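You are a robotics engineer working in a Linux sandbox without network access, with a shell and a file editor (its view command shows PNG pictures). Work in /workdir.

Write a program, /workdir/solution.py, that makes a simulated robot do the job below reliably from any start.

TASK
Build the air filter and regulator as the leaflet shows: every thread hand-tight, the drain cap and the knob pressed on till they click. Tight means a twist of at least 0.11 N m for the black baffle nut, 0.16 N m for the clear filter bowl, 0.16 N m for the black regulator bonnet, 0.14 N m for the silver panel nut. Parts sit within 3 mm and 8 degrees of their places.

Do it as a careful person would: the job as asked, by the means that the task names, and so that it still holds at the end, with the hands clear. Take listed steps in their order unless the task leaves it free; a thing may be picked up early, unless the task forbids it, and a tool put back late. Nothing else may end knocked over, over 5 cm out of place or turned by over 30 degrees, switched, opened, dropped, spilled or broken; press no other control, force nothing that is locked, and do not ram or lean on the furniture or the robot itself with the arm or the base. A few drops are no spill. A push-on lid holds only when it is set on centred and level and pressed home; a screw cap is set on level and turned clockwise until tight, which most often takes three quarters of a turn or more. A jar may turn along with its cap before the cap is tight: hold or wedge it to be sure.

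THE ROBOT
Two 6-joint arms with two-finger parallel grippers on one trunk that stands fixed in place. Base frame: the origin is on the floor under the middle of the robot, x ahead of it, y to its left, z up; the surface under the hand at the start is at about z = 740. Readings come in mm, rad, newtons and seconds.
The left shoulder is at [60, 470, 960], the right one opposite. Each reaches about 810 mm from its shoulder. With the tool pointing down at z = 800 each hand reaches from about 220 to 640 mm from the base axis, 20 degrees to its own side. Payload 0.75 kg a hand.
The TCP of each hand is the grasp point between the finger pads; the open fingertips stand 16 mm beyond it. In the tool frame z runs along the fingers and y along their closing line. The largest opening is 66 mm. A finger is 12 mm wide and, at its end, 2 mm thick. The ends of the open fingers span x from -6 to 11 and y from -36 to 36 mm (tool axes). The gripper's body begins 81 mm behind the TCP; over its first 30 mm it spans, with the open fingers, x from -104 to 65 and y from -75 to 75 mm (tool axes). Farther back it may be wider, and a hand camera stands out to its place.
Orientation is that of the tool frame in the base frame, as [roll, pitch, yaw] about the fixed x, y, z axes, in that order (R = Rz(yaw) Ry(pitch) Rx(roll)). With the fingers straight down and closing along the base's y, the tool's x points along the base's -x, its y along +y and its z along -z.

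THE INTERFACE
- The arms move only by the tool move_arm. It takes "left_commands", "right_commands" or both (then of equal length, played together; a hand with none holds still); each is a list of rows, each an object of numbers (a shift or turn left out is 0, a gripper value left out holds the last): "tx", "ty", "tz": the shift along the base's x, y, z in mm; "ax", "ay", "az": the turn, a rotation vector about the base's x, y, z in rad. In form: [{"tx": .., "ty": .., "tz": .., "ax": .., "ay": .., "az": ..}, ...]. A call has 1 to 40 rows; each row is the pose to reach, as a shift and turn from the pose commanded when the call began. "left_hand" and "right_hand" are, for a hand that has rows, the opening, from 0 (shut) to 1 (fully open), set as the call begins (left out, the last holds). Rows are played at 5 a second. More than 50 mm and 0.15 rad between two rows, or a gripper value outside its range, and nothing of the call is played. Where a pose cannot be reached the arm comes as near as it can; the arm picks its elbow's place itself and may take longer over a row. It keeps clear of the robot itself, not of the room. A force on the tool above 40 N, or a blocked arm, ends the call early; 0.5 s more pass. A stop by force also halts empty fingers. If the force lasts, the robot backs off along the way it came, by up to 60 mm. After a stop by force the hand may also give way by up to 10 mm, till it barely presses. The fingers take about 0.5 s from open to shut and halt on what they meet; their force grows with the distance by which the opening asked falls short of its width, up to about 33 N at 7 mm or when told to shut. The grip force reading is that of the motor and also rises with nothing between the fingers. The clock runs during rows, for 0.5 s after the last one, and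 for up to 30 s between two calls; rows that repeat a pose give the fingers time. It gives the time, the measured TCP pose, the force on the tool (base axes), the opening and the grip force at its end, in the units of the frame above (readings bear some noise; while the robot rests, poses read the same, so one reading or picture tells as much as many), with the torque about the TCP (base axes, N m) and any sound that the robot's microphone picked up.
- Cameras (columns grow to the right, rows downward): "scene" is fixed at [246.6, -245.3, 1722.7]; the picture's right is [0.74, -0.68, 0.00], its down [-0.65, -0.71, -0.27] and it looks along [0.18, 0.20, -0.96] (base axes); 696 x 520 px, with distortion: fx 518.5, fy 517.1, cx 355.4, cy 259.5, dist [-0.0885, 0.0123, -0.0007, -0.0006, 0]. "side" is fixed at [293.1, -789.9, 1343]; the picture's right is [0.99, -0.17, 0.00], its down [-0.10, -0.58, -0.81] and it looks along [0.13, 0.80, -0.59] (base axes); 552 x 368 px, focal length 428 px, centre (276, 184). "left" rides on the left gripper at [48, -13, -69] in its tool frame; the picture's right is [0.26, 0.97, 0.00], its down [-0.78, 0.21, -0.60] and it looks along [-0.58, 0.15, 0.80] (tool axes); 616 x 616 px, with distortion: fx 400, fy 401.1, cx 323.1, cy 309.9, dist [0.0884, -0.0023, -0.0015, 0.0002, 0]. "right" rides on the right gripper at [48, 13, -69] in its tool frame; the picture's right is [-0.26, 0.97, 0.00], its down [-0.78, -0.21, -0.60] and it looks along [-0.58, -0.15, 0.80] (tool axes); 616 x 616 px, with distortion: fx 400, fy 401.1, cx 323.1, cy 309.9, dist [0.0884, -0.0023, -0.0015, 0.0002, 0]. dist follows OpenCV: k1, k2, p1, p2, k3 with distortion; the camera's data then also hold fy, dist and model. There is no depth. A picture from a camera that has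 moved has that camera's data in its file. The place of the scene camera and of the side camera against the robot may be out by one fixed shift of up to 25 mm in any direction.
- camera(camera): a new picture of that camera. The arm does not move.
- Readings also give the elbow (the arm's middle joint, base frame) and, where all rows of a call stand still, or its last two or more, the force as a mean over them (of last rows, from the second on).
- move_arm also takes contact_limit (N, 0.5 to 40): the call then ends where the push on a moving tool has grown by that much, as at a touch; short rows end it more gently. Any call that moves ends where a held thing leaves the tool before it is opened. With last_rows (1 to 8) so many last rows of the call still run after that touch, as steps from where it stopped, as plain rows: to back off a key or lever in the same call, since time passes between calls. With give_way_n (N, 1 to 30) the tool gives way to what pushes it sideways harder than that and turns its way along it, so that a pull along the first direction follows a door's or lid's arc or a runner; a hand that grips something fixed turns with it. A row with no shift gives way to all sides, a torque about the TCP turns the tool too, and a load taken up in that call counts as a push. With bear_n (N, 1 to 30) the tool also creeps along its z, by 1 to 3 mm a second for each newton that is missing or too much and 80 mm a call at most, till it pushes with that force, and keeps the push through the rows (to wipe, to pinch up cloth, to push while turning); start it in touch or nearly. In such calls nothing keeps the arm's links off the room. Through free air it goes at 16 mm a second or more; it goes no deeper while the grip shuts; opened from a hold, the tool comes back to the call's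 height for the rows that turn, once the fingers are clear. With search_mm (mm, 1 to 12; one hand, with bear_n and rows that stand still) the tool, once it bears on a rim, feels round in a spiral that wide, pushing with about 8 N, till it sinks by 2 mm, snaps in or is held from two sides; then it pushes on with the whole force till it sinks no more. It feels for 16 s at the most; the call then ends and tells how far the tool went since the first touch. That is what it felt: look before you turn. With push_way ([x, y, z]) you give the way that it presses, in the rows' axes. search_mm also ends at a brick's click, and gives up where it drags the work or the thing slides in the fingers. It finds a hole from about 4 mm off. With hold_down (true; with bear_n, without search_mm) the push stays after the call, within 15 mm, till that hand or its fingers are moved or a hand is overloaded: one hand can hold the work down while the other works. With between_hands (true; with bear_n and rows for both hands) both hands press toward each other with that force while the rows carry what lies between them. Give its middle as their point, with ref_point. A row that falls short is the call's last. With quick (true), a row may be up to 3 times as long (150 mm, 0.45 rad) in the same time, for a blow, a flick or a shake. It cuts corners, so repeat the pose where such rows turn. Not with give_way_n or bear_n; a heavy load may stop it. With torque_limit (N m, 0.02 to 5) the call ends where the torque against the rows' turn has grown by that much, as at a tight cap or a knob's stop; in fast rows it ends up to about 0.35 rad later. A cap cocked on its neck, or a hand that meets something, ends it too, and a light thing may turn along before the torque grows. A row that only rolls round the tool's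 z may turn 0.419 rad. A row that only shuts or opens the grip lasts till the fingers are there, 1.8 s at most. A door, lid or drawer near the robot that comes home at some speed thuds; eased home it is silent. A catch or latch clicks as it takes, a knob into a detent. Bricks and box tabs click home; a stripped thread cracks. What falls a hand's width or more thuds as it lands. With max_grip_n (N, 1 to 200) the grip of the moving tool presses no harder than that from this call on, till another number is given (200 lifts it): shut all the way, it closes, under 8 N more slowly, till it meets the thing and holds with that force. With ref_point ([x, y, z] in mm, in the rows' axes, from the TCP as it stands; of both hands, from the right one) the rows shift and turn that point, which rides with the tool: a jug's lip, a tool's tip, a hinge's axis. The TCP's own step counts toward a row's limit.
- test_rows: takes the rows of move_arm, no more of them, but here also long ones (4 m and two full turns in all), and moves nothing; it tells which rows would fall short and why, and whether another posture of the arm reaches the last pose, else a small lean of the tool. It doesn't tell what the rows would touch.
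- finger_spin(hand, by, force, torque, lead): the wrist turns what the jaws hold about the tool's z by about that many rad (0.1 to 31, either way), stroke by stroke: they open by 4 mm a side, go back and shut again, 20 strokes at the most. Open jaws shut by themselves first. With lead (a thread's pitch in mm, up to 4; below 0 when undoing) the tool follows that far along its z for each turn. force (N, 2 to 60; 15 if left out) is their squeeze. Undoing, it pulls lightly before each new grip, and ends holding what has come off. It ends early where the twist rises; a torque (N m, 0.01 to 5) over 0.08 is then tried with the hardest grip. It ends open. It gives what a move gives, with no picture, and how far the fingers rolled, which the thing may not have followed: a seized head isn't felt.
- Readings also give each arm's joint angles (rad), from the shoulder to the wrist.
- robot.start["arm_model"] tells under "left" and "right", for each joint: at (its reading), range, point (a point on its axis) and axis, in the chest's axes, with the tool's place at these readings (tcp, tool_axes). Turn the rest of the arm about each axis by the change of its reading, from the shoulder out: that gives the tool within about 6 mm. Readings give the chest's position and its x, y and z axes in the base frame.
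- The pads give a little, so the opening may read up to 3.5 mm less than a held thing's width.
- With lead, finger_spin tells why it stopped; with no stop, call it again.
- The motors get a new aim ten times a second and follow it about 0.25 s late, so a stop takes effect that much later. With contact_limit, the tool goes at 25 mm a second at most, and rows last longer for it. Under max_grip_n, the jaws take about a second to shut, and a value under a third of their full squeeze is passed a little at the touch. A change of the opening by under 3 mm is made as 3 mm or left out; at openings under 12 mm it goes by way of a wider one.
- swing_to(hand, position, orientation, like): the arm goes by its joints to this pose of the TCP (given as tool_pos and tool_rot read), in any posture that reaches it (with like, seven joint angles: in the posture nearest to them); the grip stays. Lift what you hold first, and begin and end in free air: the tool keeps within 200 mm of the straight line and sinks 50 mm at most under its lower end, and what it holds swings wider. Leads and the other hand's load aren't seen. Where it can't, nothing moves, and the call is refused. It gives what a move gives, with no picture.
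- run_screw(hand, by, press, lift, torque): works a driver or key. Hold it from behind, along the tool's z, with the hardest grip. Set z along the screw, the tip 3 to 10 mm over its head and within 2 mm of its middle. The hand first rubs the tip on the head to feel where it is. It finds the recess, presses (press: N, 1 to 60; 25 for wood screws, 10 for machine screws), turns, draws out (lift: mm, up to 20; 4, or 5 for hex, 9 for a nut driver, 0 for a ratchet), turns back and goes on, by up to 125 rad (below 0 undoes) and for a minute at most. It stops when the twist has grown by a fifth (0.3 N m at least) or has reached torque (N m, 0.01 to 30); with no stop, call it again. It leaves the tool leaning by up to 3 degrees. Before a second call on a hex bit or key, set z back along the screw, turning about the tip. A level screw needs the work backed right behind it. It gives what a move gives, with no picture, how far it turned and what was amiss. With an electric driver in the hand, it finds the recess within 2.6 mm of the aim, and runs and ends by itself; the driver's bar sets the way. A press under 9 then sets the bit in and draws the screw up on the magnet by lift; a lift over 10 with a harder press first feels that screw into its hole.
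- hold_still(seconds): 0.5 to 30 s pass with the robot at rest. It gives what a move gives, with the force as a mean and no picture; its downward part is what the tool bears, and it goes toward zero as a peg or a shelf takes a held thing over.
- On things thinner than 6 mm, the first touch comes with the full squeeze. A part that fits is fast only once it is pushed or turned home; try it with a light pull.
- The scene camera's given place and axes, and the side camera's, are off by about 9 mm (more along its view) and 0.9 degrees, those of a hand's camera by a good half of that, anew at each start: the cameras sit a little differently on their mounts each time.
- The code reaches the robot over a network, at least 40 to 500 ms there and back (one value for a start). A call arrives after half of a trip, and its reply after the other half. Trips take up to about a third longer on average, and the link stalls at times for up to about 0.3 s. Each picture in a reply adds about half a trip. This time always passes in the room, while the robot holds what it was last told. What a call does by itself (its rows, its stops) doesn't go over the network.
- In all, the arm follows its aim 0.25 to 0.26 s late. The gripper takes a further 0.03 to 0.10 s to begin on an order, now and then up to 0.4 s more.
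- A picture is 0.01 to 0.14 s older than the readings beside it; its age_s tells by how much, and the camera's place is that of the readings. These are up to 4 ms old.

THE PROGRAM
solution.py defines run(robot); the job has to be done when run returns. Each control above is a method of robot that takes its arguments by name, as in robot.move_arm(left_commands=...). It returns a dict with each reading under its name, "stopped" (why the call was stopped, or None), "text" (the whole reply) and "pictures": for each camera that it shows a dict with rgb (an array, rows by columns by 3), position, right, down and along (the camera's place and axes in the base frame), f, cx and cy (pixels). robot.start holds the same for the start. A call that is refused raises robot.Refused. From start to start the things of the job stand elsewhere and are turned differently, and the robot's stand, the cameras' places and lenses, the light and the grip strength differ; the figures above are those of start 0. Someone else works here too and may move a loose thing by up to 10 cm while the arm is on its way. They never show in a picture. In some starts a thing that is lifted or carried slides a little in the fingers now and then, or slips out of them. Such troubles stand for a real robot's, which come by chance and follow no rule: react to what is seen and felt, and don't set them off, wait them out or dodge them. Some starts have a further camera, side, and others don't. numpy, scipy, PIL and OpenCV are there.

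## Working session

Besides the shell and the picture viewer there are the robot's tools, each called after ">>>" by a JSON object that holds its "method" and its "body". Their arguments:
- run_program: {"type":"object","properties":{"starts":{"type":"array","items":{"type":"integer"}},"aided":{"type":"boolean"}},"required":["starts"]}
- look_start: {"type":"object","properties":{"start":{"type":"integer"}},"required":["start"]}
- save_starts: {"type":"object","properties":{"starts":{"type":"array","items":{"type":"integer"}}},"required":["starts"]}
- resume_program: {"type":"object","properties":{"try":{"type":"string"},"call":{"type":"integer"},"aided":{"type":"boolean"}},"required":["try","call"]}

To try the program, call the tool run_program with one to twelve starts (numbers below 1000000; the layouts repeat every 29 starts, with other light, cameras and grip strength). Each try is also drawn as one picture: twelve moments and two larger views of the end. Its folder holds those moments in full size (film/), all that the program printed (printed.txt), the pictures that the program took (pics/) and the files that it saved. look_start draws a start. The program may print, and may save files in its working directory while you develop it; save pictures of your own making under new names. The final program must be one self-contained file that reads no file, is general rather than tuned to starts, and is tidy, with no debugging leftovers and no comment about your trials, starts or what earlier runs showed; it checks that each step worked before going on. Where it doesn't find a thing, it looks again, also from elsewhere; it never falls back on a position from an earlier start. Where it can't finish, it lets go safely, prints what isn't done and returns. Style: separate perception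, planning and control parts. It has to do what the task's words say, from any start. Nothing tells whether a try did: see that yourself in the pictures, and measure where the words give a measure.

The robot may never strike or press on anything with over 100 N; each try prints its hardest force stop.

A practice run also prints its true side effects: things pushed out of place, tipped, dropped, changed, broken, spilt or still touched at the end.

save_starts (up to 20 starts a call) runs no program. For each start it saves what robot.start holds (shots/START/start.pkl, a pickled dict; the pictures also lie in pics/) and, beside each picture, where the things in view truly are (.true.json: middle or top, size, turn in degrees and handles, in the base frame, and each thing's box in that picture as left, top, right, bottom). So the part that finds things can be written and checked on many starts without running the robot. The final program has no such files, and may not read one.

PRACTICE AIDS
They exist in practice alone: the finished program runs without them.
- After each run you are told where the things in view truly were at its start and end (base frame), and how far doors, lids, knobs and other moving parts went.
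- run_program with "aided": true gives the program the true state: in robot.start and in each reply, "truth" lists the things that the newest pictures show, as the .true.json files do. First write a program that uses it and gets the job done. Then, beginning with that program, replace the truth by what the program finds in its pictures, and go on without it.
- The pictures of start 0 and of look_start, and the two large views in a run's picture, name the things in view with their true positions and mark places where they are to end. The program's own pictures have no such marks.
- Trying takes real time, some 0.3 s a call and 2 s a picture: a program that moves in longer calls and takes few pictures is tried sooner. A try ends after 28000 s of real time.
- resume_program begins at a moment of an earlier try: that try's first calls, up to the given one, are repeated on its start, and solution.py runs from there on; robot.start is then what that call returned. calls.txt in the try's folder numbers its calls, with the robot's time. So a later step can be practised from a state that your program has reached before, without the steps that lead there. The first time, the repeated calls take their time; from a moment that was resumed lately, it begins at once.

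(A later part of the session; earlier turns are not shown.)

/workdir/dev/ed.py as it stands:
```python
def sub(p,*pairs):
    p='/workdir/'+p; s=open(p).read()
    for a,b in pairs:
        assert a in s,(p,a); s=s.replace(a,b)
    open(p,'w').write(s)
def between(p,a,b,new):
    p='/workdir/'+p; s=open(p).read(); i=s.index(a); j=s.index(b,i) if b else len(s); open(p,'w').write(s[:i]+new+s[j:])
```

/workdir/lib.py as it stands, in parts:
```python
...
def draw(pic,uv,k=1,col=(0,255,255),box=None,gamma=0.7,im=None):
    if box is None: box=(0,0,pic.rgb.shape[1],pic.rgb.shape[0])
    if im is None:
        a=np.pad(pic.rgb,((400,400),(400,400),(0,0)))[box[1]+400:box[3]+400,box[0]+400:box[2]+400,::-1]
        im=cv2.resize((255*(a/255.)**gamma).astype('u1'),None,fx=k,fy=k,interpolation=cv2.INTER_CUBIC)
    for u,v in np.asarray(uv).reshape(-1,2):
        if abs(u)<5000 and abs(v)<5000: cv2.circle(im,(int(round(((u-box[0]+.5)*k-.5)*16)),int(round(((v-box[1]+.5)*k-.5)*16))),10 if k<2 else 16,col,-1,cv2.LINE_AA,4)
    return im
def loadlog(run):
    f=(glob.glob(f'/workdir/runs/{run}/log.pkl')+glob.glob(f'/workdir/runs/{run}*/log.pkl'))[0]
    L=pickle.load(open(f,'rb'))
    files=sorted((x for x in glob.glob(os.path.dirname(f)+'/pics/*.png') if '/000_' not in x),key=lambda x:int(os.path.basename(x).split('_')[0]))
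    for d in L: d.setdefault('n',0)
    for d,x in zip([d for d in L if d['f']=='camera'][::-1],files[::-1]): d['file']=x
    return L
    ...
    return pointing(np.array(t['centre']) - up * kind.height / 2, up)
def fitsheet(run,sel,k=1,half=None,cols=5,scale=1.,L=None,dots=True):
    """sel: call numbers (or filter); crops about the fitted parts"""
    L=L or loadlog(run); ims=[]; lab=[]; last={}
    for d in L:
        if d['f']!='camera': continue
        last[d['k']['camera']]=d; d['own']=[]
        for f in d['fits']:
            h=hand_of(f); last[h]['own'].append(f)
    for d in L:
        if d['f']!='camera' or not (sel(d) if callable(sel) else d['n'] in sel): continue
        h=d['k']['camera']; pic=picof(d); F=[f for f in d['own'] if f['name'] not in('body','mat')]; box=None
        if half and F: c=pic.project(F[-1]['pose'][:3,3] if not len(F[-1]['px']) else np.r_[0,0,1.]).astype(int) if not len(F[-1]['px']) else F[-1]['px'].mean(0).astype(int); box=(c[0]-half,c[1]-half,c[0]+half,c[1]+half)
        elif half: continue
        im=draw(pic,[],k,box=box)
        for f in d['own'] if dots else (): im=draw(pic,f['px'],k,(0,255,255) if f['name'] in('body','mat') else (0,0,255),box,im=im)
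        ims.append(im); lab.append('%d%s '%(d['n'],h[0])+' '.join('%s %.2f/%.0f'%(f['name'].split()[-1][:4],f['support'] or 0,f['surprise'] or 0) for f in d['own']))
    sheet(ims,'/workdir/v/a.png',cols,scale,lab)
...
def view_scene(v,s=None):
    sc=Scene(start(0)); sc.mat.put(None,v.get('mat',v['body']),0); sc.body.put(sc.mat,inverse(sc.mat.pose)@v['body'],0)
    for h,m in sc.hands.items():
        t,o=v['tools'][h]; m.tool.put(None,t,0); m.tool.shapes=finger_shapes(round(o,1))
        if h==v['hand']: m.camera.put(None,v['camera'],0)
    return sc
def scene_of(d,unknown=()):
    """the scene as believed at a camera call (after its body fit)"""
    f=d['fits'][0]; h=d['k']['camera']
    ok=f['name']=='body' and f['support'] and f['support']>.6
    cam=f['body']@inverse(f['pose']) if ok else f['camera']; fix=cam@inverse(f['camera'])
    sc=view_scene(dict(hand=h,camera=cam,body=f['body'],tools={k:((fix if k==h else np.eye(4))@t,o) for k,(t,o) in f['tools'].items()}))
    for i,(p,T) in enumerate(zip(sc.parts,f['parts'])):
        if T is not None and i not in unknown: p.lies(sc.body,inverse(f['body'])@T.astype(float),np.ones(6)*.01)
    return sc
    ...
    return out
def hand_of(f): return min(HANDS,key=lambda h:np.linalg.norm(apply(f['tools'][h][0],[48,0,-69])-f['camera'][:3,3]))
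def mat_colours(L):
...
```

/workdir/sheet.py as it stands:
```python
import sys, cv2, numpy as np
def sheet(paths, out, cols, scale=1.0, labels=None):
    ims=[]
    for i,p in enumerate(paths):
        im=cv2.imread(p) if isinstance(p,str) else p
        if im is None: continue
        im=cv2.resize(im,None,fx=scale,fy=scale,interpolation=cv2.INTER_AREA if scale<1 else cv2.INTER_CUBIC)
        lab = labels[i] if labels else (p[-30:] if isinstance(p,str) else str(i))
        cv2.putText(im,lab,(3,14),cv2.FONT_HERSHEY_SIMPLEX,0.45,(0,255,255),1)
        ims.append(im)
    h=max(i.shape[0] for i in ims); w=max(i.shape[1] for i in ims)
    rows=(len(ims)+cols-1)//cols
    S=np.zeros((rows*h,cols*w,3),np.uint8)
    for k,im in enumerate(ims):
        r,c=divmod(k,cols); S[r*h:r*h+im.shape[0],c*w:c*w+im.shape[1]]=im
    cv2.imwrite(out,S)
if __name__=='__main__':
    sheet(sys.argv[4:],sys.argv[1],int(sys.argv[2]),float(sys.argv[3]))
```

>>> {"method": "run_program", "body": {"starts": [0,2,3,4,6,9,13,20,22], "aided": true}}

```text
start 0: the program ran to its end; ended at 1929 s after 1112 calls; force stops 0; side effects: none; picture: runs/039_start0/film.png
truly, at the start (base frame, mm): red bowl seal middle [345.0, 70.0, 761.0], turned -90.0 degrees; white swirl vane middle [345.0, 150.0, 758.0], turned -90.0 degrees; bronze filter element middle [345.0, 225.0, 768.0], turned -90.0 degrees; black bowl guard middle [465.0, 225.0, 782.0], turned -90.0 degrees; small valve spring middle [379.0, -295.0, 763.0], turned -123.0 degrees; brass poppet middle [414.0, -179.0, 767.0], turned 104.0 degrees; white valve seat middle [345.0, -350.0, 763.0], turned -90.0 degrees; black diaphragm middle [285.0, -377.0, 755.0], turned -58.0 degrees; green main spring middle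 [308.0, -112.0, 768.0], turned 42.0 degrees; steel spring button middle [562.0, -354.0, 759.0], turned 127.0 degrees; black baffle nut middle [423.0, 87.0, 759.0], turned -124.0 degrees; clear filter bowl middle [540.0, 140.0, 800.0], turned -90.0 degrees; orange drain cap middle [430.0, 145.0, 759.0], turned -90.0 degrees; black regulator bonnet middle [499.0, -386.0, 778.0], turned -69.0 degrees; silver panel nut middle [631.0, -289.0, 745.0], turned -159.0 degrees; blue adjusting knob middle [587.0, -120.0, 767.0], turned -140.0 degrees
truly, at the end (base frame, mm): red bowl seal middle [491.0, -15.0, 804.0], turned -130.0 degrees; white swirl vane middle [491.0, -16.0, 822.0], turned -130.0 degrees; bronze filter element middle [490.0, -16.0, 844.0], turned -160.0 degrees; black bowl guard middle [491.0, -15.0, 832.0], turned -141.0 degrees; small valve spring middle [491.0, -111.0, 815.0], turned -116.0 degrees; brass poppet middle [491.0, -112.0, 832.0], turned 104.0 degrees; white valve seat middle [491.0, -112.0, 827.0], turned -68.0 degrees; black diaphragm middle [490.0, -112.0, 846.0], turned -133.0 degrees; green main spring middle [491.0, -112.0, 859.0], turned 33.0 degrees; steel spring button middle [491.0, -112.0, 876.0], turned 147.0 degrees; black baffle nut middle [491.0, -16.0, 867.0], turned -177.0 degrees; clear filter bowl middle [491.0, -16.0, 855.0], turned -111.0 degrees; orange drain cap middle [491.0, -16.0, 901.0], turned -128.0 degrees; black regulator bonnet middle [491.0, -112.0, 847.0], turned 177.0 degrees; silver panel nut middle [491.0, -112.0, 856.0], turned -135.0 degrees; blue adjusting knob middle [491.0, -112.0, 880.0], turned 171.0 degrees
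Setback, black regulator bonnet: it does not show between the fingers
!! 1047 move_arm heard: snap
!! 1106 move_arm heard: snap
All parts are home.
calls 1112 real 4408 cpu 187 MB 373

start 2: the program ran to its end; ended at 760 s after 310 calls; force stops 0; side effects: none; picture: runs/039_start2/film.png
truly, at the start (base frame, mm): red bowl seal middle [345.0, 170.0, 761.0], turned -90.0 degrees; white swirl vane middle [345.0, 250.0, 758.0], turned -90.0 degrees; bronze filter element middle [345.0, 325.0, 768.0], turned -90.0 degrees; black bowl guard middle [465.0, 325.0, 782.0], turned -90.0 degrees; small valve spring middle [284.0, -164.0, 746.0], turned 89.0 degrees; brass poppet middle [324.0, -42.0, 767.0], turned 110.0 degrees; white valve seat middle [345.0, -250.0, 763.0], turned -90.0 degrees; black diaphragm middle [303.0, 69.0, 759.0], turned 176.0 degrees; green main spring middle [316.0, 14.0, 768.0], turned -68.0 degrees; steel spring button middle [410.0, -227.0, 759.0], turned 86.0 degrees; black baffle nut middle [319.0, 376.0, 755.0], turned 75.0 degrees; clear filter bowl middle [540.0, 240.0, 800.0], turned -90.0 degrees; orange drain cap middle [430.0, 245.0, 759.0], turned -90.0 degrees; black regulator bonnet middle [510.0, -253.0, 778.0], turned -146.0 degrees; silver panel nut middle [633.0, -104.0, 745.0], turned 137.0 degrees; blue adjusting knob middle [550.0, -135.0, 767.0], turned -141.0 degrees
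truly, at the end (base frame, mm): red bowl seal middle [345.0, 170.0, 761.0], turned -90.0 degrees; white swirl vane middle [345.0, 250.0, 758.0], turned -90.0 degrees; bronze filter element middle [345.0, 325.0, 768.0], turned -90.0 degrees; black bowl guard middle [465.0, 325.0, 782.0], turned -90.0 degrees; small valve spring middle [284.0, -159.0, 746.0], turned 89.0 degrees; brass poppet middle [324.0, -42.0, 767.0], turned 110.0 degrees; white valve seat middle [345.0, -250.0, 763.0], turned -90.0 degrees; black diaphragm middle [303.0, 69.0, 759.0], turned 176.0 degrees; green main spring middle [316.0, 14.0, 768.0], turned -68.0 degrees; steel spring button middle [410.0, -227.0, 759.0], turned 86.0 degrees; black baffle nut middle [319.0, 376.0, 755.0], turned 75.0 degrees; clear filter bowl middle [540.0, 240.0, 800.0], turned -90.0 degrees; orange drain cap middle [430.0, 245.0, 759.0], turned -90.0 degrees; black regulator bonnet middle [512.0, -258.0, 778.0], turned -66.0 degrees; silver panel nut middle [633.0, -104.0, 745.0], turned 137.0 degrees; blue adjusting knob middle [550.0, -135.0, 767.0], turned -141.0 degrees
!! 54 move_arm right hand out of reach, approached as far as the arm can: row 2 (row 2: joint 6 at its end (1 is at the shoulder); short by 8.0 mm and 0.0 rad)
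Setback, small valve spring: the arm fell short
Setback, small valve spring: it is not where it was
!! 151 move_arm right hand out of reach, approached as far as the arm can: row 3 (row 3: joint 6 at its end (1 is at the shoulder); short by 10.0 mm and 0.017 rad)
Setback, small valve spring: the arm fell short
Setback, small valve spring: it is not where it was
!! 211 move_arm right hand out of reach, approached as far as the arm can: row 2 (row 2: joint 6 at its end (1 is at the shoulder); short by 6.0 mm and 0.0 rad)
Setback, small valve spring: the arm fell short
Setback, small valve spring: it is not where it was
!! 233 move_arm right hand out of reach, approached as far as the arm can: row 2 (row 2: the arm would meet the robot's body; short by 6.0 mm and 0.017 rad)
Setback, small valve spring: the arm fell short
Setback, small valve spring: the fingers did not get hold of it
Setback, small valve spring: the fingers did not get hold of it
Stopped: gave up on: small valve spring
Not done: small valve spring, red bowl seal, brass poppet, white swirl vane, white valve seat, bronze filter element, black diaphragm, black baffle nut, green main spring, steel spring button, black regulator bonnet, clear filter bowl, silver panel nut, black bowl guard, blue adjusting knob, orange drain cap
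calls 310 real 863 cpu 152 MB 398

start 3: the program ran to its end; ended at 2141 s after 1150 calls; force stops 0; side effects: none; picture: runs/039_start3/film.png
truly, at the start (base frame, mm): red bowl seal middle [345.0, 20.0, 761.0], turned -90.0 degrees; white swirl vane middle [345.0, 100.0, 758.0], turned -90.0 degrees; bronze filter element middle [345.0, 175.0, 768.0], turned -90.0 degrees; black bowl guard middle [465.0, 175.0, 782.0], turned -90.0 degrees; small valve spring middle [317.0, -275.0, 763.0], turned -166.0 degrees; brass poppet middle [376.0, -194.0, 767.0], turned 30.0 degrees; white valve seat middle [345.0, -400.0, 763.0], turned -90.0 degrees; black diaphragm middle [440.0, -250.0, 759.0], turned -90.0 degrees; green main spring middle [430.0, -325.0, 768.0], turned -90.0 degrees; steel spring button middle [425.0, -400.0, 759.0], turned -90.0 degrees; black baffle nut middle [281.0, -106.0, 754.0], turned -33.0 degrees; clear filter bowl middle [540.0, 90.0, 800.0], turned -90.0 degrees; orange drain cap middle [430.0, 95.0, 759.0], turned -90.0 degrees; black regulator bonnet middle [495.0, -457.0, 767.0], turned -20.0 degrees; silver panel nut middle [610.0, -184.0, 752.0], turned 151.0 degrees; blue adjusting knob middle [591.0, -282.0, 767.0], turned -114.0 degrees
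truly, at the end (base frame, mm): red bowl seal middle [490.0, -66.0, 804.0], turned -36.0 degrees; white swirl vane middle [490.0, -66.0, 822.0], turned -106.0 degrees; bronze filter element middle [490.0, -66.0, 844.0], turned -29.0 degrees; black bowl guard middle [491.0, -66.0, 832.0], turned -73.0 degrees; small valve spring middle [490.0, -163.0, 815.0], turned -172.0 degrees; brass poppet middle [491.0, -163.0, 832.0], turned 19.0 degrees; white valve seat middle [490.0, -163.0, 827.0], turned -63.0 degrees; black diaphragm middle [491.0, -162.0, 846.0], turned -83.0 degrees; green main spring middle [491.0, -162.0, 859.0], turned -89.0 degrees; steel spring button middle [491.0, -161.0, 876.0], turned -72.0 degrees; black baffle nut middle [490.0, -66.0, 867.0], turned 166.0 degrees; clear filter bowl middle [490.0, -66.0, 855.0], turned -123.0 degrees; orange drain cap middle [490.0, -66.0, 901.0], turned -110.0 degrees; black regulator bonnet middle [490.0, -162.0, 847.0], turned 104.0 degrees; silver panel nut middle [490.0, -162.0, 856.0], turned 153.0 degrees; blue adjusting knob middle [490.0, -162.0, 880.0], turned -105.0 degrees
Setback, red bowl seal: it did not go home
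!! 1088 move_arm heard: snap
!! 1145 move_arm heard: snap
All parts are home.
calls 1150 real 4752 cpu 268 MB 382

start 4: the program ran to its end; ended at 2126 s after 1122 calls; force stops 0; side effects: none; picture: runs/039_start4/film.png
truly, at the start (base frame, mm): red bowl seal middle [295.0, 120.0, 761.0], turned -90.0 degrees; white swirl vane middle [295.0, 200.0, 758.0], turned -90.0 degrees; bronze filter element middle [295.0, 275.0, 768.0], turned -90.0 degrees; black bowl guard middle [415.0, 275.0, 782.0], turned -90.0 degrees; small valve spring middle [270.0, -90.0, 763.0], turned -1.0 degrees; brass poppet middle [338.0, -157.0, 767.0], turned 93.0 degrees; white valve seat middle [295.0, -300.0, 763.0], turned -90.0 degrees; black diaphragm middle [557.0, 77.0, 755.0], turned 56.0 degrees; green main spring middle [380.0, -225.0, 768.0], turned -90.0 degrees; steel spring button middle [432.0, -329.0, 759.0], turned 100.0 degrees; black baffle nut middle [445.0, 114.0, 759.0], turned -81.0 degrees; clear filter bowl middle [490.0, 190.0, 800.0], turned -90.0 degrees; orange drain cap middle [380.0, 195.0, 759.0], turned -90.0 degrees; black regulator bonnet middle [485.0, -300.0, 796.0], turned -90.0 degrees; silver panel nut middle [571.0, -260.0, 745.0], turned 95.0 degrees; blue adjusting knob middle [558.0, -68.0, 763.0], turned 160.0 degrees
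truly, at the end (base frame, mm): red bowl seal middle [440.0, 33.0, 804.0], turned -110.0 degrees; white swirl vane middle [440.0, 32.0, 822.0], turned -89.0 degrees; bronze filter element middle [441.0, 33.0, 844.0], turned -94.0 degrees; black bowl guard middle [440.0, 33.0, 832.0], turned -101.0 degrees; small valve spring middle [440.0, -64.0, 815.0], turned 26.0 degrees; brass poppet middle [441.0, -63.0, 832.0], turned 134.0 degrees; white valve seat middle [441.0, -62.0, 827.0], turned -65.0 degrees; black diaphragm middle [440.0, -63.0, 846.0], turned 3.0 degrees; green main spring middle [440.0, -64.0, 859.0], turned -81.0 degrees; steel spring button middle [440.0, -64.0, 876.0], turned 120.0 degrees; clear filter bowl middle [441.0, 33.0, 855.0], turned -101.0 degrees; orange drain cap middle [441.0, 33.0, 901.0], turned -84.0 degrees; black regulator bonnet middle [440.0, -63.0, 847.0], turned -60.0 degrees; silver panel nut middle [440.0, -63.0, 856.0], turned 136.0 degrees; blue adjusting knob middle [440.0, -63.0, 880.0], turned 164.0 degrees
Setback, bronze filter element: it is not where it was
Setback, black diaphragm: it does not show between the fingers
!! 1058 move_arm heard: snap
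!! 1117 move_arm heard: snap
All parts are home.
calls 1122 real 4457 cpu 199 MB 396

start 6: the program ran to its end; ended at 3381 s after 1752 calls; force stops 1, the hardest at 40 N; side effects: none; picture: runs/039_start6/film.png
truly, at the start (base frame, mm): red bowl seal middle [395.0, 170.0, 761.0], turned -90.0 degrees; white swirl vane middle [395.0, 250.0, 758.0], turned -90.0 degrees; bronze filter element middle [395.0, 325.0, 768.0], turned -90.0 degrees; black bowl guard middle [515.0, 325.0, 782.0], turned -90.0 degrees; small valve spring middle [446.0, -103.0, 763.0], turned 146.0 degrees; brass poppet middle [316.0, -128.0, 748.0], turned -99.0 degrees; white valve seat middle [395.0, -250.0, 763.0], turned -90.0 degrees; black diaphragm middle [346.0, 48.0, 759.0], turned 83.0 degrees; green main spring middle [349.0, -243.0, 768.0], turned 116.0 degrees; steel spring button middle [498.0, -256.0, 759.0], turned 150.0 degrees; black baffle nut middle [601.0, 330.0, 759.0], turned -146.0 degrees; clear filter bowl middle [590.0, 240.0, 800.0], turned -90.0 degrees; orange drain cap middle [480.0, 245.0, 759.0], turned -90.0 degrees; black regulator bonnet middle [612.0, -260.0, 778.0], turned 34.0 degrees; silver panel nut middle [684.0, -108.0, 745.0], turned -66.0 degrees; blue adjusting knob middle [572.0, -170.0, 767.0], turned -12.0 degrees
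truly, at the end (base frame, mm): red bowl seal middle [538.0, 95.0, 804.0], turned -135.0 degrees; white swirl vane middle [538.0, 96.0, 822.0], turned -130.0 degrees; bronze filter element middle [539.0, 96.0, 844.0], turned -69.0 degrees; black bowl guard middle [537.0, 96.0, 832.0], turned -97.0 degrees; brass poppet middle [537.0, 0.0, 832.0], turned 12.0 degrees; white valve seat middle [537.0, 0.0, 827.0], turned -166.0 degrees; black diaphragm middle [538.0, 0.0, 846.0], turned 86.0 degrees; green main spring middle [538.0, 0.0, 859.0], turned -169.0 degrees; steel spring button middle [538.0, -1.0, 876.0], turned 177.0 degrees; black baffle nut middle [538.0, 95.0, 867.0], turned -127.0 degrees; clear filter bowl middle [538.0, 95.0, 855.0], turned -111.0 degrees; orange drain cap middle [538.0, 95.0, 901.0], turned -104.0 degrees; black regulator bonnet middle [538.0, -1.0, 847.0], turned -154.0 degrees; silver panel nut middle [538.0, -1.0, 856.0], turned -71.0 degrees; blue adjusting knob middle [538.0, -1.0, 880.0], turned 26.0 degrees
!! 608 move_arm stopped in row 7 (right hand): the held thing left the tool [reset]
Setback, steel spring button: stopped in row 7 (right hand): the held thing left the tool; the commanded pose is now the measured one
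Setback, black regulator bonnet: it is not where it was
Setback, black regulator bonnet: it is not where it was
Setback, black regulator bonnet: it is not where it was
Setback, black regulator bonnet: it is not where it was
Setback, black regulator bonnet: it does not show between the fingers
!! 813 move_arm heard: thud | stopped in row 7 (right hand): the held thing left the tool [reset]
Setback, black regulator bonnet: stopped in row 7 (right hand): the held thing left the tool; the commanded pose is now the measured one
Setback, clear filter bowl: it is no longer on its thread
!! 1062 move_arm stopped in row 7 (left hand): the held thing left the tool [reset]
Setback, clear filter bowl: stopped in row 7 (left hand): the held thing left the tool; the commanded pose is now the measured one
!! 1094 move_arm stopped in row 3 (left hand): the force on the tool passed its limit at 40 N (the readings are from after the stop) [reset]
Setback, clear filter bowl: stopped in row 3 (left hand): the force on the tool passed its limit at 40 N (the readings are from after the stop); the commanded pose is now the measured one
Setback, silver panel nut: the fingers did not get hold of it
Setback, silver panel nut: the fingers did not get hold of it
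!! 1303 move_arm stopped in row 5 (right hand): the held thing left the tool [reset]
Setback, silver panel nut: stopped in row 5 (right hand): the held thing left the tool; the commanded pose is now the measured one
!! 1688 move_arm heard: snap
!! 1747 move_arm heard: snap
All parts are home.
calls 1752 real 6459 cpu 411 MB 412

start 9: the program ran to its end; ended at 2261 s after 950 calls; force stops 0; side effects: none; picture: runs/039_start9/film.png
truly, at the start (base frame, mm): red bowl seal middle [345.0, 120.0, 761.0], turned -90.0 degrees; white swirl vane middle [345.0, 200.0, 758.0], turned -90.0 degrees; bronze filter element middle [345.0, 275.0, 768.0], turned -90.0 degrees; black bowl guard middle [465.0, 275.0, 782.0], turned -90.0 degrees; small valve spring middle [305.0, -94.0, 763.0], turned -170.0 degrees; brass poppet middle [297.0, -213.0, 767.0], turned -90.0 degrees; white valve seat middle [345.0, -300.0, 763.0], turned -90.0 degrees; black diaphragm middle [410.0, -308.0, 759.0], turned -150.0 degrees; green main spring middle [570.0, 14.0, 768.0], turned 16.0 degrees; steel spring button middle [636.0, -325.0, 747.0], turned 115.0 degrees; black baffle nut middle [590.0, 66.0, 759.0], turned -169.0 degrees; clear filter bowl middle [540.0, 190.0, 800.0], turned -90.0 degrees; orange drain cap middle [430.0, 195.0, 759.0], turned -90.0 degrees; black regulator bonnet middle [490.0, -308.0, 778.0], turned -103.0 degrees; silver panel nut middle [562.0, -227.0, 757.0], turned 120.0 degrees; blue adjusting knob middle [480.0, -217.0, 767.0], turned -96.0 degrees
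truly, at the end (base frame, mm): red bowl seal middle [490.0, 34.0, 804.0], turned -107.0 degrees; white swirl vane middle [490.0, 33.0, 822.0], turned -129.0 degrees; bronze filter element middle [490.0, 33.0, 844.0], turned -58.0 degrees; black bowl guard middle [465.0, 275.0, 782.0], turned -90.0 degrees; small valve spring middle [491.0, -63.0, 815.0], turned 166.0 degrees; brass poppet middle [491.0, -63.0, 832.0], turned -66.0 degrees; white valve seat middle [492.0, -63.0, 827.0], turned -39.0 degrees; black diaphragm middle [490.0, -63.0, 846.0], turned -109.0 degrees; green main spring middle [490.0, -64.0, 859.0], turned 108.0 degrees; steel spring button middle [490.0, -65.0, 876.0], turned -38.0 degrees; black baffle nut middle [490.0, 33.0, 867.0], turned -177.0 degrees; clear filter bowl middle [540.0, 190.0, 800.0], turned -90.0 degrees; orange drain cap middle [430.0, 195.0, 759.0], turned -90.0 degrees; black regulator bonnet middle [354.0, -57.0, 796.0], turned 180.0 degrees; silver panel nut middle [562.0, -227.0, 757.0], turned 120.0 degrees; blue adjusting knob middle [480.0, -217.0, 767.0], turned -96.0 degrees
Setback, small valve spring: it is not where it was
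Setback, red bowl seal: it did not go home
Setback, red bowl seal: it did not go home
Setback, red bowl seal: it did not go home
Setback, red bowl seal: it did not go home
Setback, steel spring button: it is not where it was
Setback, black regulator bonnet: it does not show between the fingers
Setback, black regulator bonnet: it is not where it was
Setback, black regulator bonnet: it is not where it was
Setback, black regulator bonnet: it is not where it was
Setback, black regulator bonnet: it is not where it was
Setback, black regulator bonnet: it is not where it was
Setback, black regulator bonnet: it is not where it was
Setback, black regulator bonnet: it is not where it was
Stopped: gave up on: black regulator bonnet
Not done: black regulator bonnet, clear filter bowl, silver panel nut, black bowl guard, blue adjusting knob, orange drain cap
calls 950 real 3694 cpu 288 MB 372

start 13: the program ran to its end; ended at 2127 s after 1115 calls; force stops 0; side effects: none; picture: runs/039_start13/film.png
truly, at the start (base frame, mm): red bowl seal middle [345.0, 120.0, 761.0], turned -90.0 degrees; white swirl vane middle [345.0, 200.0, 758.0], turned -90.0 degrees; bronze filter element middle [345.0, 275.0, 768.0], turned -90.0 degrees; black bowl guard middle [465.0, 275.0, 782.0], turned -90.0 degrees; small valve spring middle [399.0, -88.0, 763.0], turned -115.0 degrees; brass poppet middle [316.0, -182.0, 767.0], turned 136.0 degrees; white valve seat middle [345.0, -300.0, 763.0], turned -90.0 degrees; black diaphragm middle [334.0, -37.0, 759.0], turned -9.0 degrees; green main spring middle [274.0, -301.0, 751.0], turned -93.0 degrees; steel spring button middle [416.0, -270.0, 759.0], turned -54.0 degrees; black baffle nut middle [553.0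, 281.0, 759.0], turned -73.0 degrees; clear filter bowl middle [540.0, 190.0, 800.0], turned -90.0 degrees; orange drain cap middle [430.0, 195.0, 759.0], turned -90.0 degrees; black regulator bonnet middle [502.0, -326.0, 778.0], turned 109.0 degrees; silver panel nut middle [591.0, -79.0, 757.0], turned 142.0 degrees; blue adjusting knob middle [623.0, -268.0, 755.0], turned -93.0 degrees
truly, at the end (base frame, mm): red bowl seal middle [491.0, 34.0, 804.0], turned -105.0 degrees; white swirl vane middle [492.0, 33.0, 822.0], turned -58.0 degrees; bronze filter element middle [492.0, 33.0, 844.0], turned -55.0 degrees; black bowl guard middle [491.0, 34.0, 832.0], turned -90.0 degrees; small valve spring middle [491.0, -63.0, 815.0], turned -106.0 degrees; brass poppet middle [490.0, -63.0, 832.0], turned 124.0 degrees; white valve seat middle [490.0, -62.0, 827.0], turned -60.0 degrees; black diaphragm middle [490.0, -64.0, 846.0], turned -30.0 degrees; green main spring middle [491.0, -64.0, 859.0], turned -3.0 degrees; steel spring button middle [491.0, -64.0, 876.0], turned -66.0 degrees; black baffle nut middle [491.0, 33.0, 867.0], turned -66.0 degrees; clear filter bowl middle [491.0, 33.0, 855.0], turned -110.0 degrees; orange drain cap middle [491.0, 33.0, 901.0], turned -118.0 degrees; black regulator bonnet middle [491.0, -63.0, 847.0], turned -97.0 degrees; silver panel nut middle [491.0, -63.0, 856.0], turned 96.0 degrees; blue adjusting knob middle [491.0, -63.0, 880.0], turned -63.0 degrees
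!! 848 move_arm stopped in row 3 (right hand): the held thing left the tool [reset]
Setback, silver panel nut: stopped in row 3 (right hand): the held thing left the tool; the commanded pose is now the measured one
!! 1040 move_arm heard: snap
!! 1110 move_arm heard: snap
All parts are home.
calls 1115 real 4641 cpu 207 MB 382

start 20: the program ran to its end; ended at 2445 s after 1227 calls; force stops 0; side effects: none; picture: runs/039_start20/film.png
truly, at the start (base frame, mm): red bowl seal middle [345.0, 70.0, 761.0], turned -90.0 degrees; white swirl vane middle [345.0, 150.0, 758.0], turned -90.0 degrees; bronze filter element middle [345.0, 225.0, 768.0], turned -90.0 degrees; black bowl guard middle [465.0, 225.0, 782.0], turned -90.0 degrees; small valve spring middle [387.0, -226.0, 763.0], turned 8.0 degrees; brass poppet middle [362.0, -222.0, 760.0], turned 48.0 degrees; white valve seat middle [345.0, -350.0, 763.0], turned -90.0 degrees; black diaphragm middle [582.0, 31.0, 759.0], turned 91.0 degrees; green main spring middle [607.0, -47.0, 756.0], turned -178.0 degrees; steel spring button middle [283.0, -394.0, 747.0], turned -40.0 degrees; black baffle nut middle [321.0, -106.0, 759.0], turned 64.0 degrees; clear filter bowl middle [540.0, 140.0, 800.0], turned -90.0 degrees; orange drain cap middle [430.0, 145.0, 759.0], turned -90.0 degrees; black regulator bonnet middle [423.0, -308.0, 778.0], turned 46.0 degrees; silver panel nut middle [626.0, -327.0, 745.0], turned -163.0 degrees; blue adjusting knob middle [587.0, -193.0, 767.0], turned 151.0 degrees
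truly, at the end (base frame, mm): red bowl seal middle [488.0, -14.0, 804.0], turned 156.0 degrees; white swirl vane middle [488.0, -13.0, 822.0], turned -131.0 degrees; bronze filter element middle [488.0, -15.0, 844.0], turned -155.0 degrees; black bowl guard middle [488.0, -14.0, 832.0], turned -141.0 degrees; small valve spring middle [484.0, -110.0, 815.0], turned 90.0 degrees; brass poppet middle [484.0, -110.0, 832.0], turned 102.0 degrees; white valve seat middle [485.0, -110.0, 827.0], turned -60.0 degrees; black diaphragm middle [484.0, -110.0, 846.0], turned 88.0 degrees; green main spring middle [484.0, -110.0, 859.0], turned 154.0 degrees; steel spring button middle [484.0, -110.0, 876.0], turned -22.0 degrees; black baffle nut middle [488.0, -14.0, 867.0], turned 71.0 degrees; clear filter bowl middle [488.0, -14.0, 855.0], turned -113.0 degrees; orange drain cap middle [488.0, -14.0, 901.0], turned -145.0 degrees; black regulator bonnet middle [484.0, -110.0, 847.0], turned 175.0 degrees; silver panel nut middle [484.0, -110.0, 856.0], turned -131.0 degrees; blue adjusting knob middle [484.0, -110.0, 880.0], turned 158.0 degrees
Setback, brass poppet: an earlier part has shifted
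Setback, black regulator bonnet: it does not show between the fingers
!! 1155 move_arm heard: snap
!! 1222 move_arm heard: snap
All parts are home.
calls 1227 real 5314 cpu 236 MB 386

start 22: the program ran to its end; ended at 2054 s after 1181 calls; force stops 0; side effects: none; picture: runs/039_start22/film.png
truly, at the start (base frame, mm): red bowl seal middle [345.0, 70.0, 761.0], turned -90.0 degrees; white swirl vane middle [345.0, 150.0, 758.0], turned -90.0 degrees; bronze filter element middle [345.0, 225.0, 768.0], turned -90.0 degrees; black bowl guard middle [465.0, 225.0, 782.0], turned -90.0 degrees; small valve spring middle [278.0, -193.0, 751.0], turned 175.0 degrees; brass poppet middle [352.0, -150.0, 767.0], turned 29.0 degrees; white valve seat middle [345.0, -350.0, 763.0], turned -90.0 degrees; black diaphragm middle [287.0, -78.0, 756.0], turned -17.0 degrees; green main spring middle [272.0, -397.0, 751.0], turned -79.0 degrees; steel spring button middle [529.0, -409.0, 747.0], turned -31.0 degrees; black baffle nut middle [605.0, -50.0, 755.0], turned 98.0 degrees; clear filter bowl middle [540.0, 140.0, 800.0], turned -90.0 degrees; orange drain cap middle [430.0, 145.0, 759.0], turned -90.0 degrees; black regulator bonnet middle [583.0, -337.0, 778.0], turned 158.0 degrees; silver panel nut middle [488.0, -311.0, 757.0], turned -99.0 degrees; blue adjusting knob middle [591.0, -132.0, 767.0], turned -12.0 degrees
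truly, at the end (base frame, mm): red bowl seal middle [491.0, -16.0, 805.0], turned -127.0 degrees; white swirl vane middle [491.0, -17.0, 822.0], turned -141.0 degrees; bronze filter element middle [490.0, -16.0, 844.0], turned -158.0 degrees; black bowl guard middle [490.0, -17.0, 832.0], turned -131.0 degrees; small valve spring middle [490.0, -113.0, 815.0], turned -163.0 degrees; brass poppet middle [490.0, -112.0, 832.0], turned 20.0 degrees; white valve seat middle [491.0, -112.0, 827.0], turned -70.0 degrees; black diaphragm middle [490.0, -113.0, 846.0], turned -94.0 degrees; green main spring middle [490.0, -113.0, 859.0], turned 19.0 degrees; steel spring button middle [491.0, -113.0, 876.0], turned -86.0 degrees; black baffle nut middle [491.0, -16.0, 867.0], turned 24.0 degrees; clear filter bowl middle [491.0, -16.0, 855.0], turned -110.0 degrees; orange drain cap middle [491.0, -16.0, 901.0], turned -132.0 degrees; black regulator bonnet middle [491.0, -112.0, 847.0], turned -109.0 degrees; silver panel nut middle [491.0, -112.0, 856.0], turned -95.0 degrees; blue adjusting knob middle [491.0, -112.0, 880.0], turned -52.0 degrees
!! 841 move_arm heard: thud | stopped in row 10 (right hand): the held thing left the tool [reset]
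Setback, silver panel nut: stopped in row 10 (right hand): the held thing left the tool; the commanded pose is now the measured one
!! 1085 move_arm heard: snap
!! 1175 move_arm heard: snap
All parts are home.
calls 1181 real 4682 cpu 230 MB 395
```

```bash
cd /workdir; ls -la --time-style=full-iso runs/039_start*/film.png runs/039_start*/pics/001* | awk '{print $7,$9}' | cut -c1-8,19-
```

```text
00:00:00 runs/039_start0/film.png
00:00:00 runs/039_start13/film.png
00:00:00 runs/039_start2/film.png
00:00:00 runs/039_start20/film.png
00:00:00 runs/039_start22/film.png
00:00:00 runs/039_start3/film.png
00:00:00 runs/039_start4/film.png
00:00:00 runs/039_start6/film.png
00:00:00 runs/039_start9/film.pngls: cannot access 'runs/039_start*/pics/001*': No such file or directory
```

View /workdir/runs/039_start0/film.png

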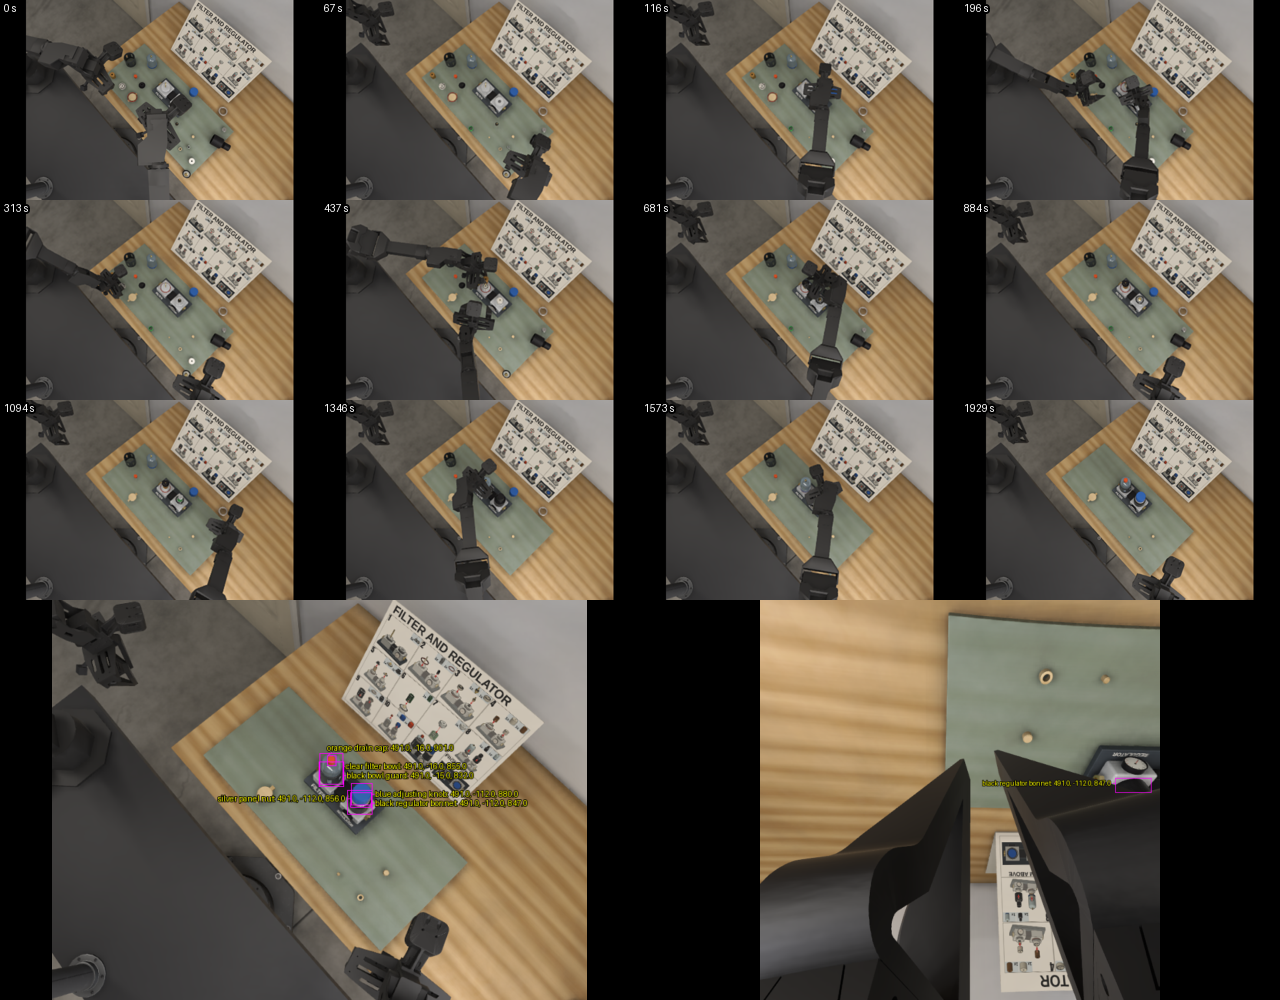

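```bash
cd /workdir && cat > tr.sh <<'EOF'
#!/bin/sh
# tr.sh run_start from to  (checks or call numbers with n)
grep -v " miss " runs/$1/trace.txt | awk -v a="$2" -v b="$3" '(a ~ /^n/){ if ($1>=substr(a,2)+0 && $1<=b+0) print; next } $2=="CHECK"&&$3==a{p=1} $2=="CHECK"&&$3==b{p=0} p&&$2!="CHECK"' | sed -E 's/ +/ /g; s/\[ /[/g; s/\.0([], ])/\1/g; s/(black|silver|clear|regulator|filter|small|white|steel|green|bronze|orange|blue|red) //g' | cut -c1-${W:-130}
EOF
for s in 0 9 20; do echo == $s; sh tr.sh 039_start$s 10 on10 | grep -v " down " | head -22; done; echo == 6;  sh tr.sh 039_start6 10 on10 | grep -v " down "
```

```text
== 0
576 found bonnet 0.49 e6
576 carry bonnet True 3 right h76/w30/r14 t40 s30 c0 [0.8 -229.3 24. 16.4 -54.9]
588 pick right h76/w30/r14 t40 s0 c0 29.9
590 ## Setback, bonnet: it does not show between the fingers
602 found bonnet 0.33 e5
602 carry bonnet True 1.7 right h40/w51/r14 t15 s40 c0 [44.2 -221.4 -1.7 -0.1 -0.1]
607 examined spring button True [-0.4 -0.4 114.3 0.2 0. ] TRUE [-5, -2, 114] y147 t0
616 pick right h40/w51/r14 t15 s20 c0 51.9
618 held 1 [-0.1 0.1 0.5 0.1 -0.1 -0. ]
622 held 1 [-0.3 0.1 0.9 0.1 -0.1 -0. ]
625 held 1 [-0.4 0.1 1.1 0.1 -0. -0. ]
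626 at [0. 0.] [-1.4 -0.6 132.2 0. 0.2] [-0.5 -0.4 114.3 0.1 -0. ]
643 on True [0.6 0.5 50.5 -0.4 -0.2] TRUE [-4, -2, 52] y177 t0
== 9
851 found bonnet 0.30 e4
851 carry bonnet True 3 right h40/w51/r14 t40 s20 c0 [22.3 -207.1 24.2 -22.6 -52.6]
862 pick right h40/w51/r14 t40 s0 c0 51.1
864 ## Setback, bonnet: it does not show between the fingers
875 found bonnet 0.30 e4
875 carry bonnet True 1.8 right h40/w51/r14 t20 s40 c0 [-136.1 5.7 -1.8 -0.2 -0.2]
880 examined spring button True [-0.5 -1.7 114.3 -0. -0.3] TRUE [0, 2, 114] y-38 t0
883 ## Setback, bonnet: it is not where it was
886 found bonnet 0.30 e3
886 carry bonnet True 1.8 right h40/w51/r14 t20 s40 c0 [-136.4 5.5 -1.7 -0.1 -0.2]
891 examined spring button True [-0.4 -1.8 114.1 0.1 -0.2] TRUE [0, 2, 114] y-38 t0
894 ## Setback, bonnet: it is not where it was
897 found bonnet 0.30 e3
897 carry bonnet True 1.8 right h40/w51/r14 t20 s40 c0 [-136.4 5.6 -1.8 -0.2 -0.2]
902 examined spring button True [-0.5 -1.8 114.2 0.1 -0.2] TRUE [-0, 2, 114] y-38 t0
905 ## Setback, bonnet: it is not where it was
908 found bonnet 0.30 e4
908 carry bonnet True 1.8 right h40/w51/r14 t20 s40 c0 [-136.6 5.6 -1.7 -0.2 -0.2]
913 examined spring button True [-0.5 -1.7 114.1 0.2 -0.3] TRUE [0, 2, 114] y-38 t0
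916 ## Setback, bonnet: it is not where it was
919 found bonnet 0.31 e4
919 carry bonnet True 1.8 right h40/w51/r14 t20 s40 c0 [-136.5 5.6 -1.8 -0.2 -0.2]
== 20
677 found bonnet 0.38 e4
677 carry bonnet True 3 right h76/w30/r14 t40 s30 c0 [-86.2 -172. 23.3 44.9 -35.6]
686 pick right h76/w30/r14 t40 s0 c0 29.9
688 ## Setback, bonnet: it does not show between the fingers
699 found bonnet 0.31 e5
699 carry bonnet True 1.7 right h40/w51/r14 t10 s40 c0 [61.1 -222.2 -1.8 -0.2 -0.2]
704 examined spring button True [-0.3 -0. 114.3 0.1 0.1] TRUE [-2, -2, 114] y-23 t0
713 pick right h40/w51/r14 t10 s10 c0 51.9
715 held 1 [0.7 0.1 0.4 0.1 -0.2 -0. ]
719 held 1 [0.7 0.1 0.4 0.1 -0.2 -0. ]
722 held 1 [0.7 0.1 0.2 0.1 -0.2 -0. ]
723 at [0. 0.] [-0.5 -1. 133. 0.2 -0. ] [-0.3 -0.1 114.3 -0. 0.2]
740 on True [0.3 -0.2 50.3 -0.2 0.3] TRUE [-2, -2, 52] y175 t0
== 6
687 found bonnet 0.36 e10
687 carry bonnet False 1.7 right h40/w51/r14 t105 s0 c0 [38.7 -277. 21.7 47.1 32.6]
695 pick right h40/w51/r14 t105 s0 c0 51.0
697 held 1 [-1.1 0. -2.5 0. 0.7 0.1]
705 found bonnet 0.60 e6
705 carry bonnet True 3.1 left h76/w30/r14 t50 s300 c0 [-135.8 -38.6 23.4 0.3 57.3]
711 ## Setback, bonnet: it is not where it was
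715 found bonnet 0.59 e6
715 carry bonnet True 3.1 left h76/w30/r14 t50 s300 c0 [-135.9 -38.7 23.4 0.2 57.3]
721 examined spring button True [0.3 -1.4 114.4 0.2 -0.1] TRUE [-5, -5, 114] y166 t0
727 ## Setback, bonnet: it is not where it was
731 found bonnet 0.61 e6
731 carry bonnet True 3.1 left h76/w30/r14 t50 s300 c0 [-135.9 -38.7 23.5 0.2 57.3]
737 examined spring button True [0.2 -1.3 114.4 0.4 -0.3] TRUE [-5, -5, 114] y166 t0
743 ## Setback, bonnet: it is not where it was
747 found bonnet 0.59 e6
747 carry bonnet True 3.1 left h76/w30/r14 t50 s300 c0 [-135.9 -38.8 23.4 0.2 57.3]
753 examined spring button True [0.2 -1.5 114.4 0.2 -0.1] TRUE [-5, -5, 114] y166 t0
759 ## Setback, bonnet: it is not where it was
763 found bonnet 0.60 e6
763 carry bonnet True 3.1 left h76/w30/r14 t50 s300 c0 [-135.9 -38.7 23.4 0.2 57.3]
769 examined spring button True [0.2 -1.4 114.4 0.3 -0.2] TRUE [-5, -5, 114] y166 t0
782 pick left h76/w30/r14 t50 s0 c0 29.6
784 ## Setback, bonnet: it does not show between the fingers
795 found bonnet 0.29 e5
795 carry bonnet True 2.7 right h40/w51/r14 t35 s40 c0 [-135.4 6.5 -1.6 -0.2 -0.2]
801 examined spring button True [0.2 -1.4 114.4 0.3 -0.1] TRUE [-5, -5, 114] y166 t0
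810 pick right h40/w51/r14 t35 s40 c0 51.9
812 held 1 [0. 0.3 1.3 -0. -1.2 0. ]
813 ## !! 813 move_arm heard: thud | stopped in row 7 (right hand): the held thing left the tool [reset]
813 ## Setback, bonnet: stopped in row 7 (right hand): the held thing left the tool; the commanded pose is now the measuone
821 found bonnet 0.28 e5
821 carry bonnet True 2.7 right h40/w51/r14 t35 s40 c0 [-135.2 5.6 -1.6 -0.2 -0.2]
826 examined spring button True [0.3 -1.4 114.3 0.2 -0.1] TRUE [-5, -5, 114] y166 t0
835 pick right h40/w51/r14 t35 s40 c0 51.7
837 held 3 [-0.5 0.2 -0.1 -0.6 -1. 0.4]
841 held 1 [-1.1 0.1 0.7 -0.6 -0.8 0.4]
844 held 1 [-0.9 0.1 0.8 -0.6 -0.7 0.4]
847 at [0. 0.] [0.1 -1.7 131.5 0.1 0.1] [0.3 -1.5 114.4 0.1 -0.1]
859 held 1 [-0. 0.1 0.2 -0.4 -0.7 0.2]
861 held 1 [-0. 0.2 0.2 -0.4 -0.7 0.2]
863 at [-0.8 0. ] [-0.7 -1.6 73.1 0.1 0.3] [0.3 -1.4 114.4 0. -0.2]
874 on True [0.5 0.1 51.5 -0.3 -0.1] TRUE [-5, -4, 52] y-153 t0
```

```bash
cd /workdir && python3 - <<'EOF'
exec(open('dev/ed.py').read())
sub('lib.py',("def hand_of(f): return min(","def hand_of(f): return f.get('hand') or min("),
("def fitsheet(run,sel,k=1,half=None,cols=5,scale=1.,L=None,dots=True):","def fitsheet(run,sel,k=1,half=None,cols=5,scale=1.,L=None,dots=True,acc=None,gamma=.7):"),
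("L=L or loadlog(run); ims=[]; lab=[]; last={}","L=L or loadlog(run); ims,lab=acc or ([],[]); last={}"),
("im=draw(pic,[],k,box=box)","im=draw(pic,[],k,box=box,gamma=gamma)"),
("f['surprise'] or 0) for f in d['own']))","f['surprise'] or 0) for f in d['own'] if f['name']!='mat'))"),
("sc=view_scene(dict(hand=h,camera=cam,body=f['body'],tools","sc=view_scene(dict(hand=h,camera=cam,body=f['body'],mat=f.get('mat',f['body']),tools"))
EOF
python3 - <<'EOF'
exec(open('lib.py').read())
acc=([],[])
for s,ns in ((0,[581,590]),(9,[864,883]),(20,[688]),(6,[711,784,837])): fitsheet('039_start%d'%s,ns,1,190,4,1.,acc=acc)
EOF
```

```text
(no output)
```

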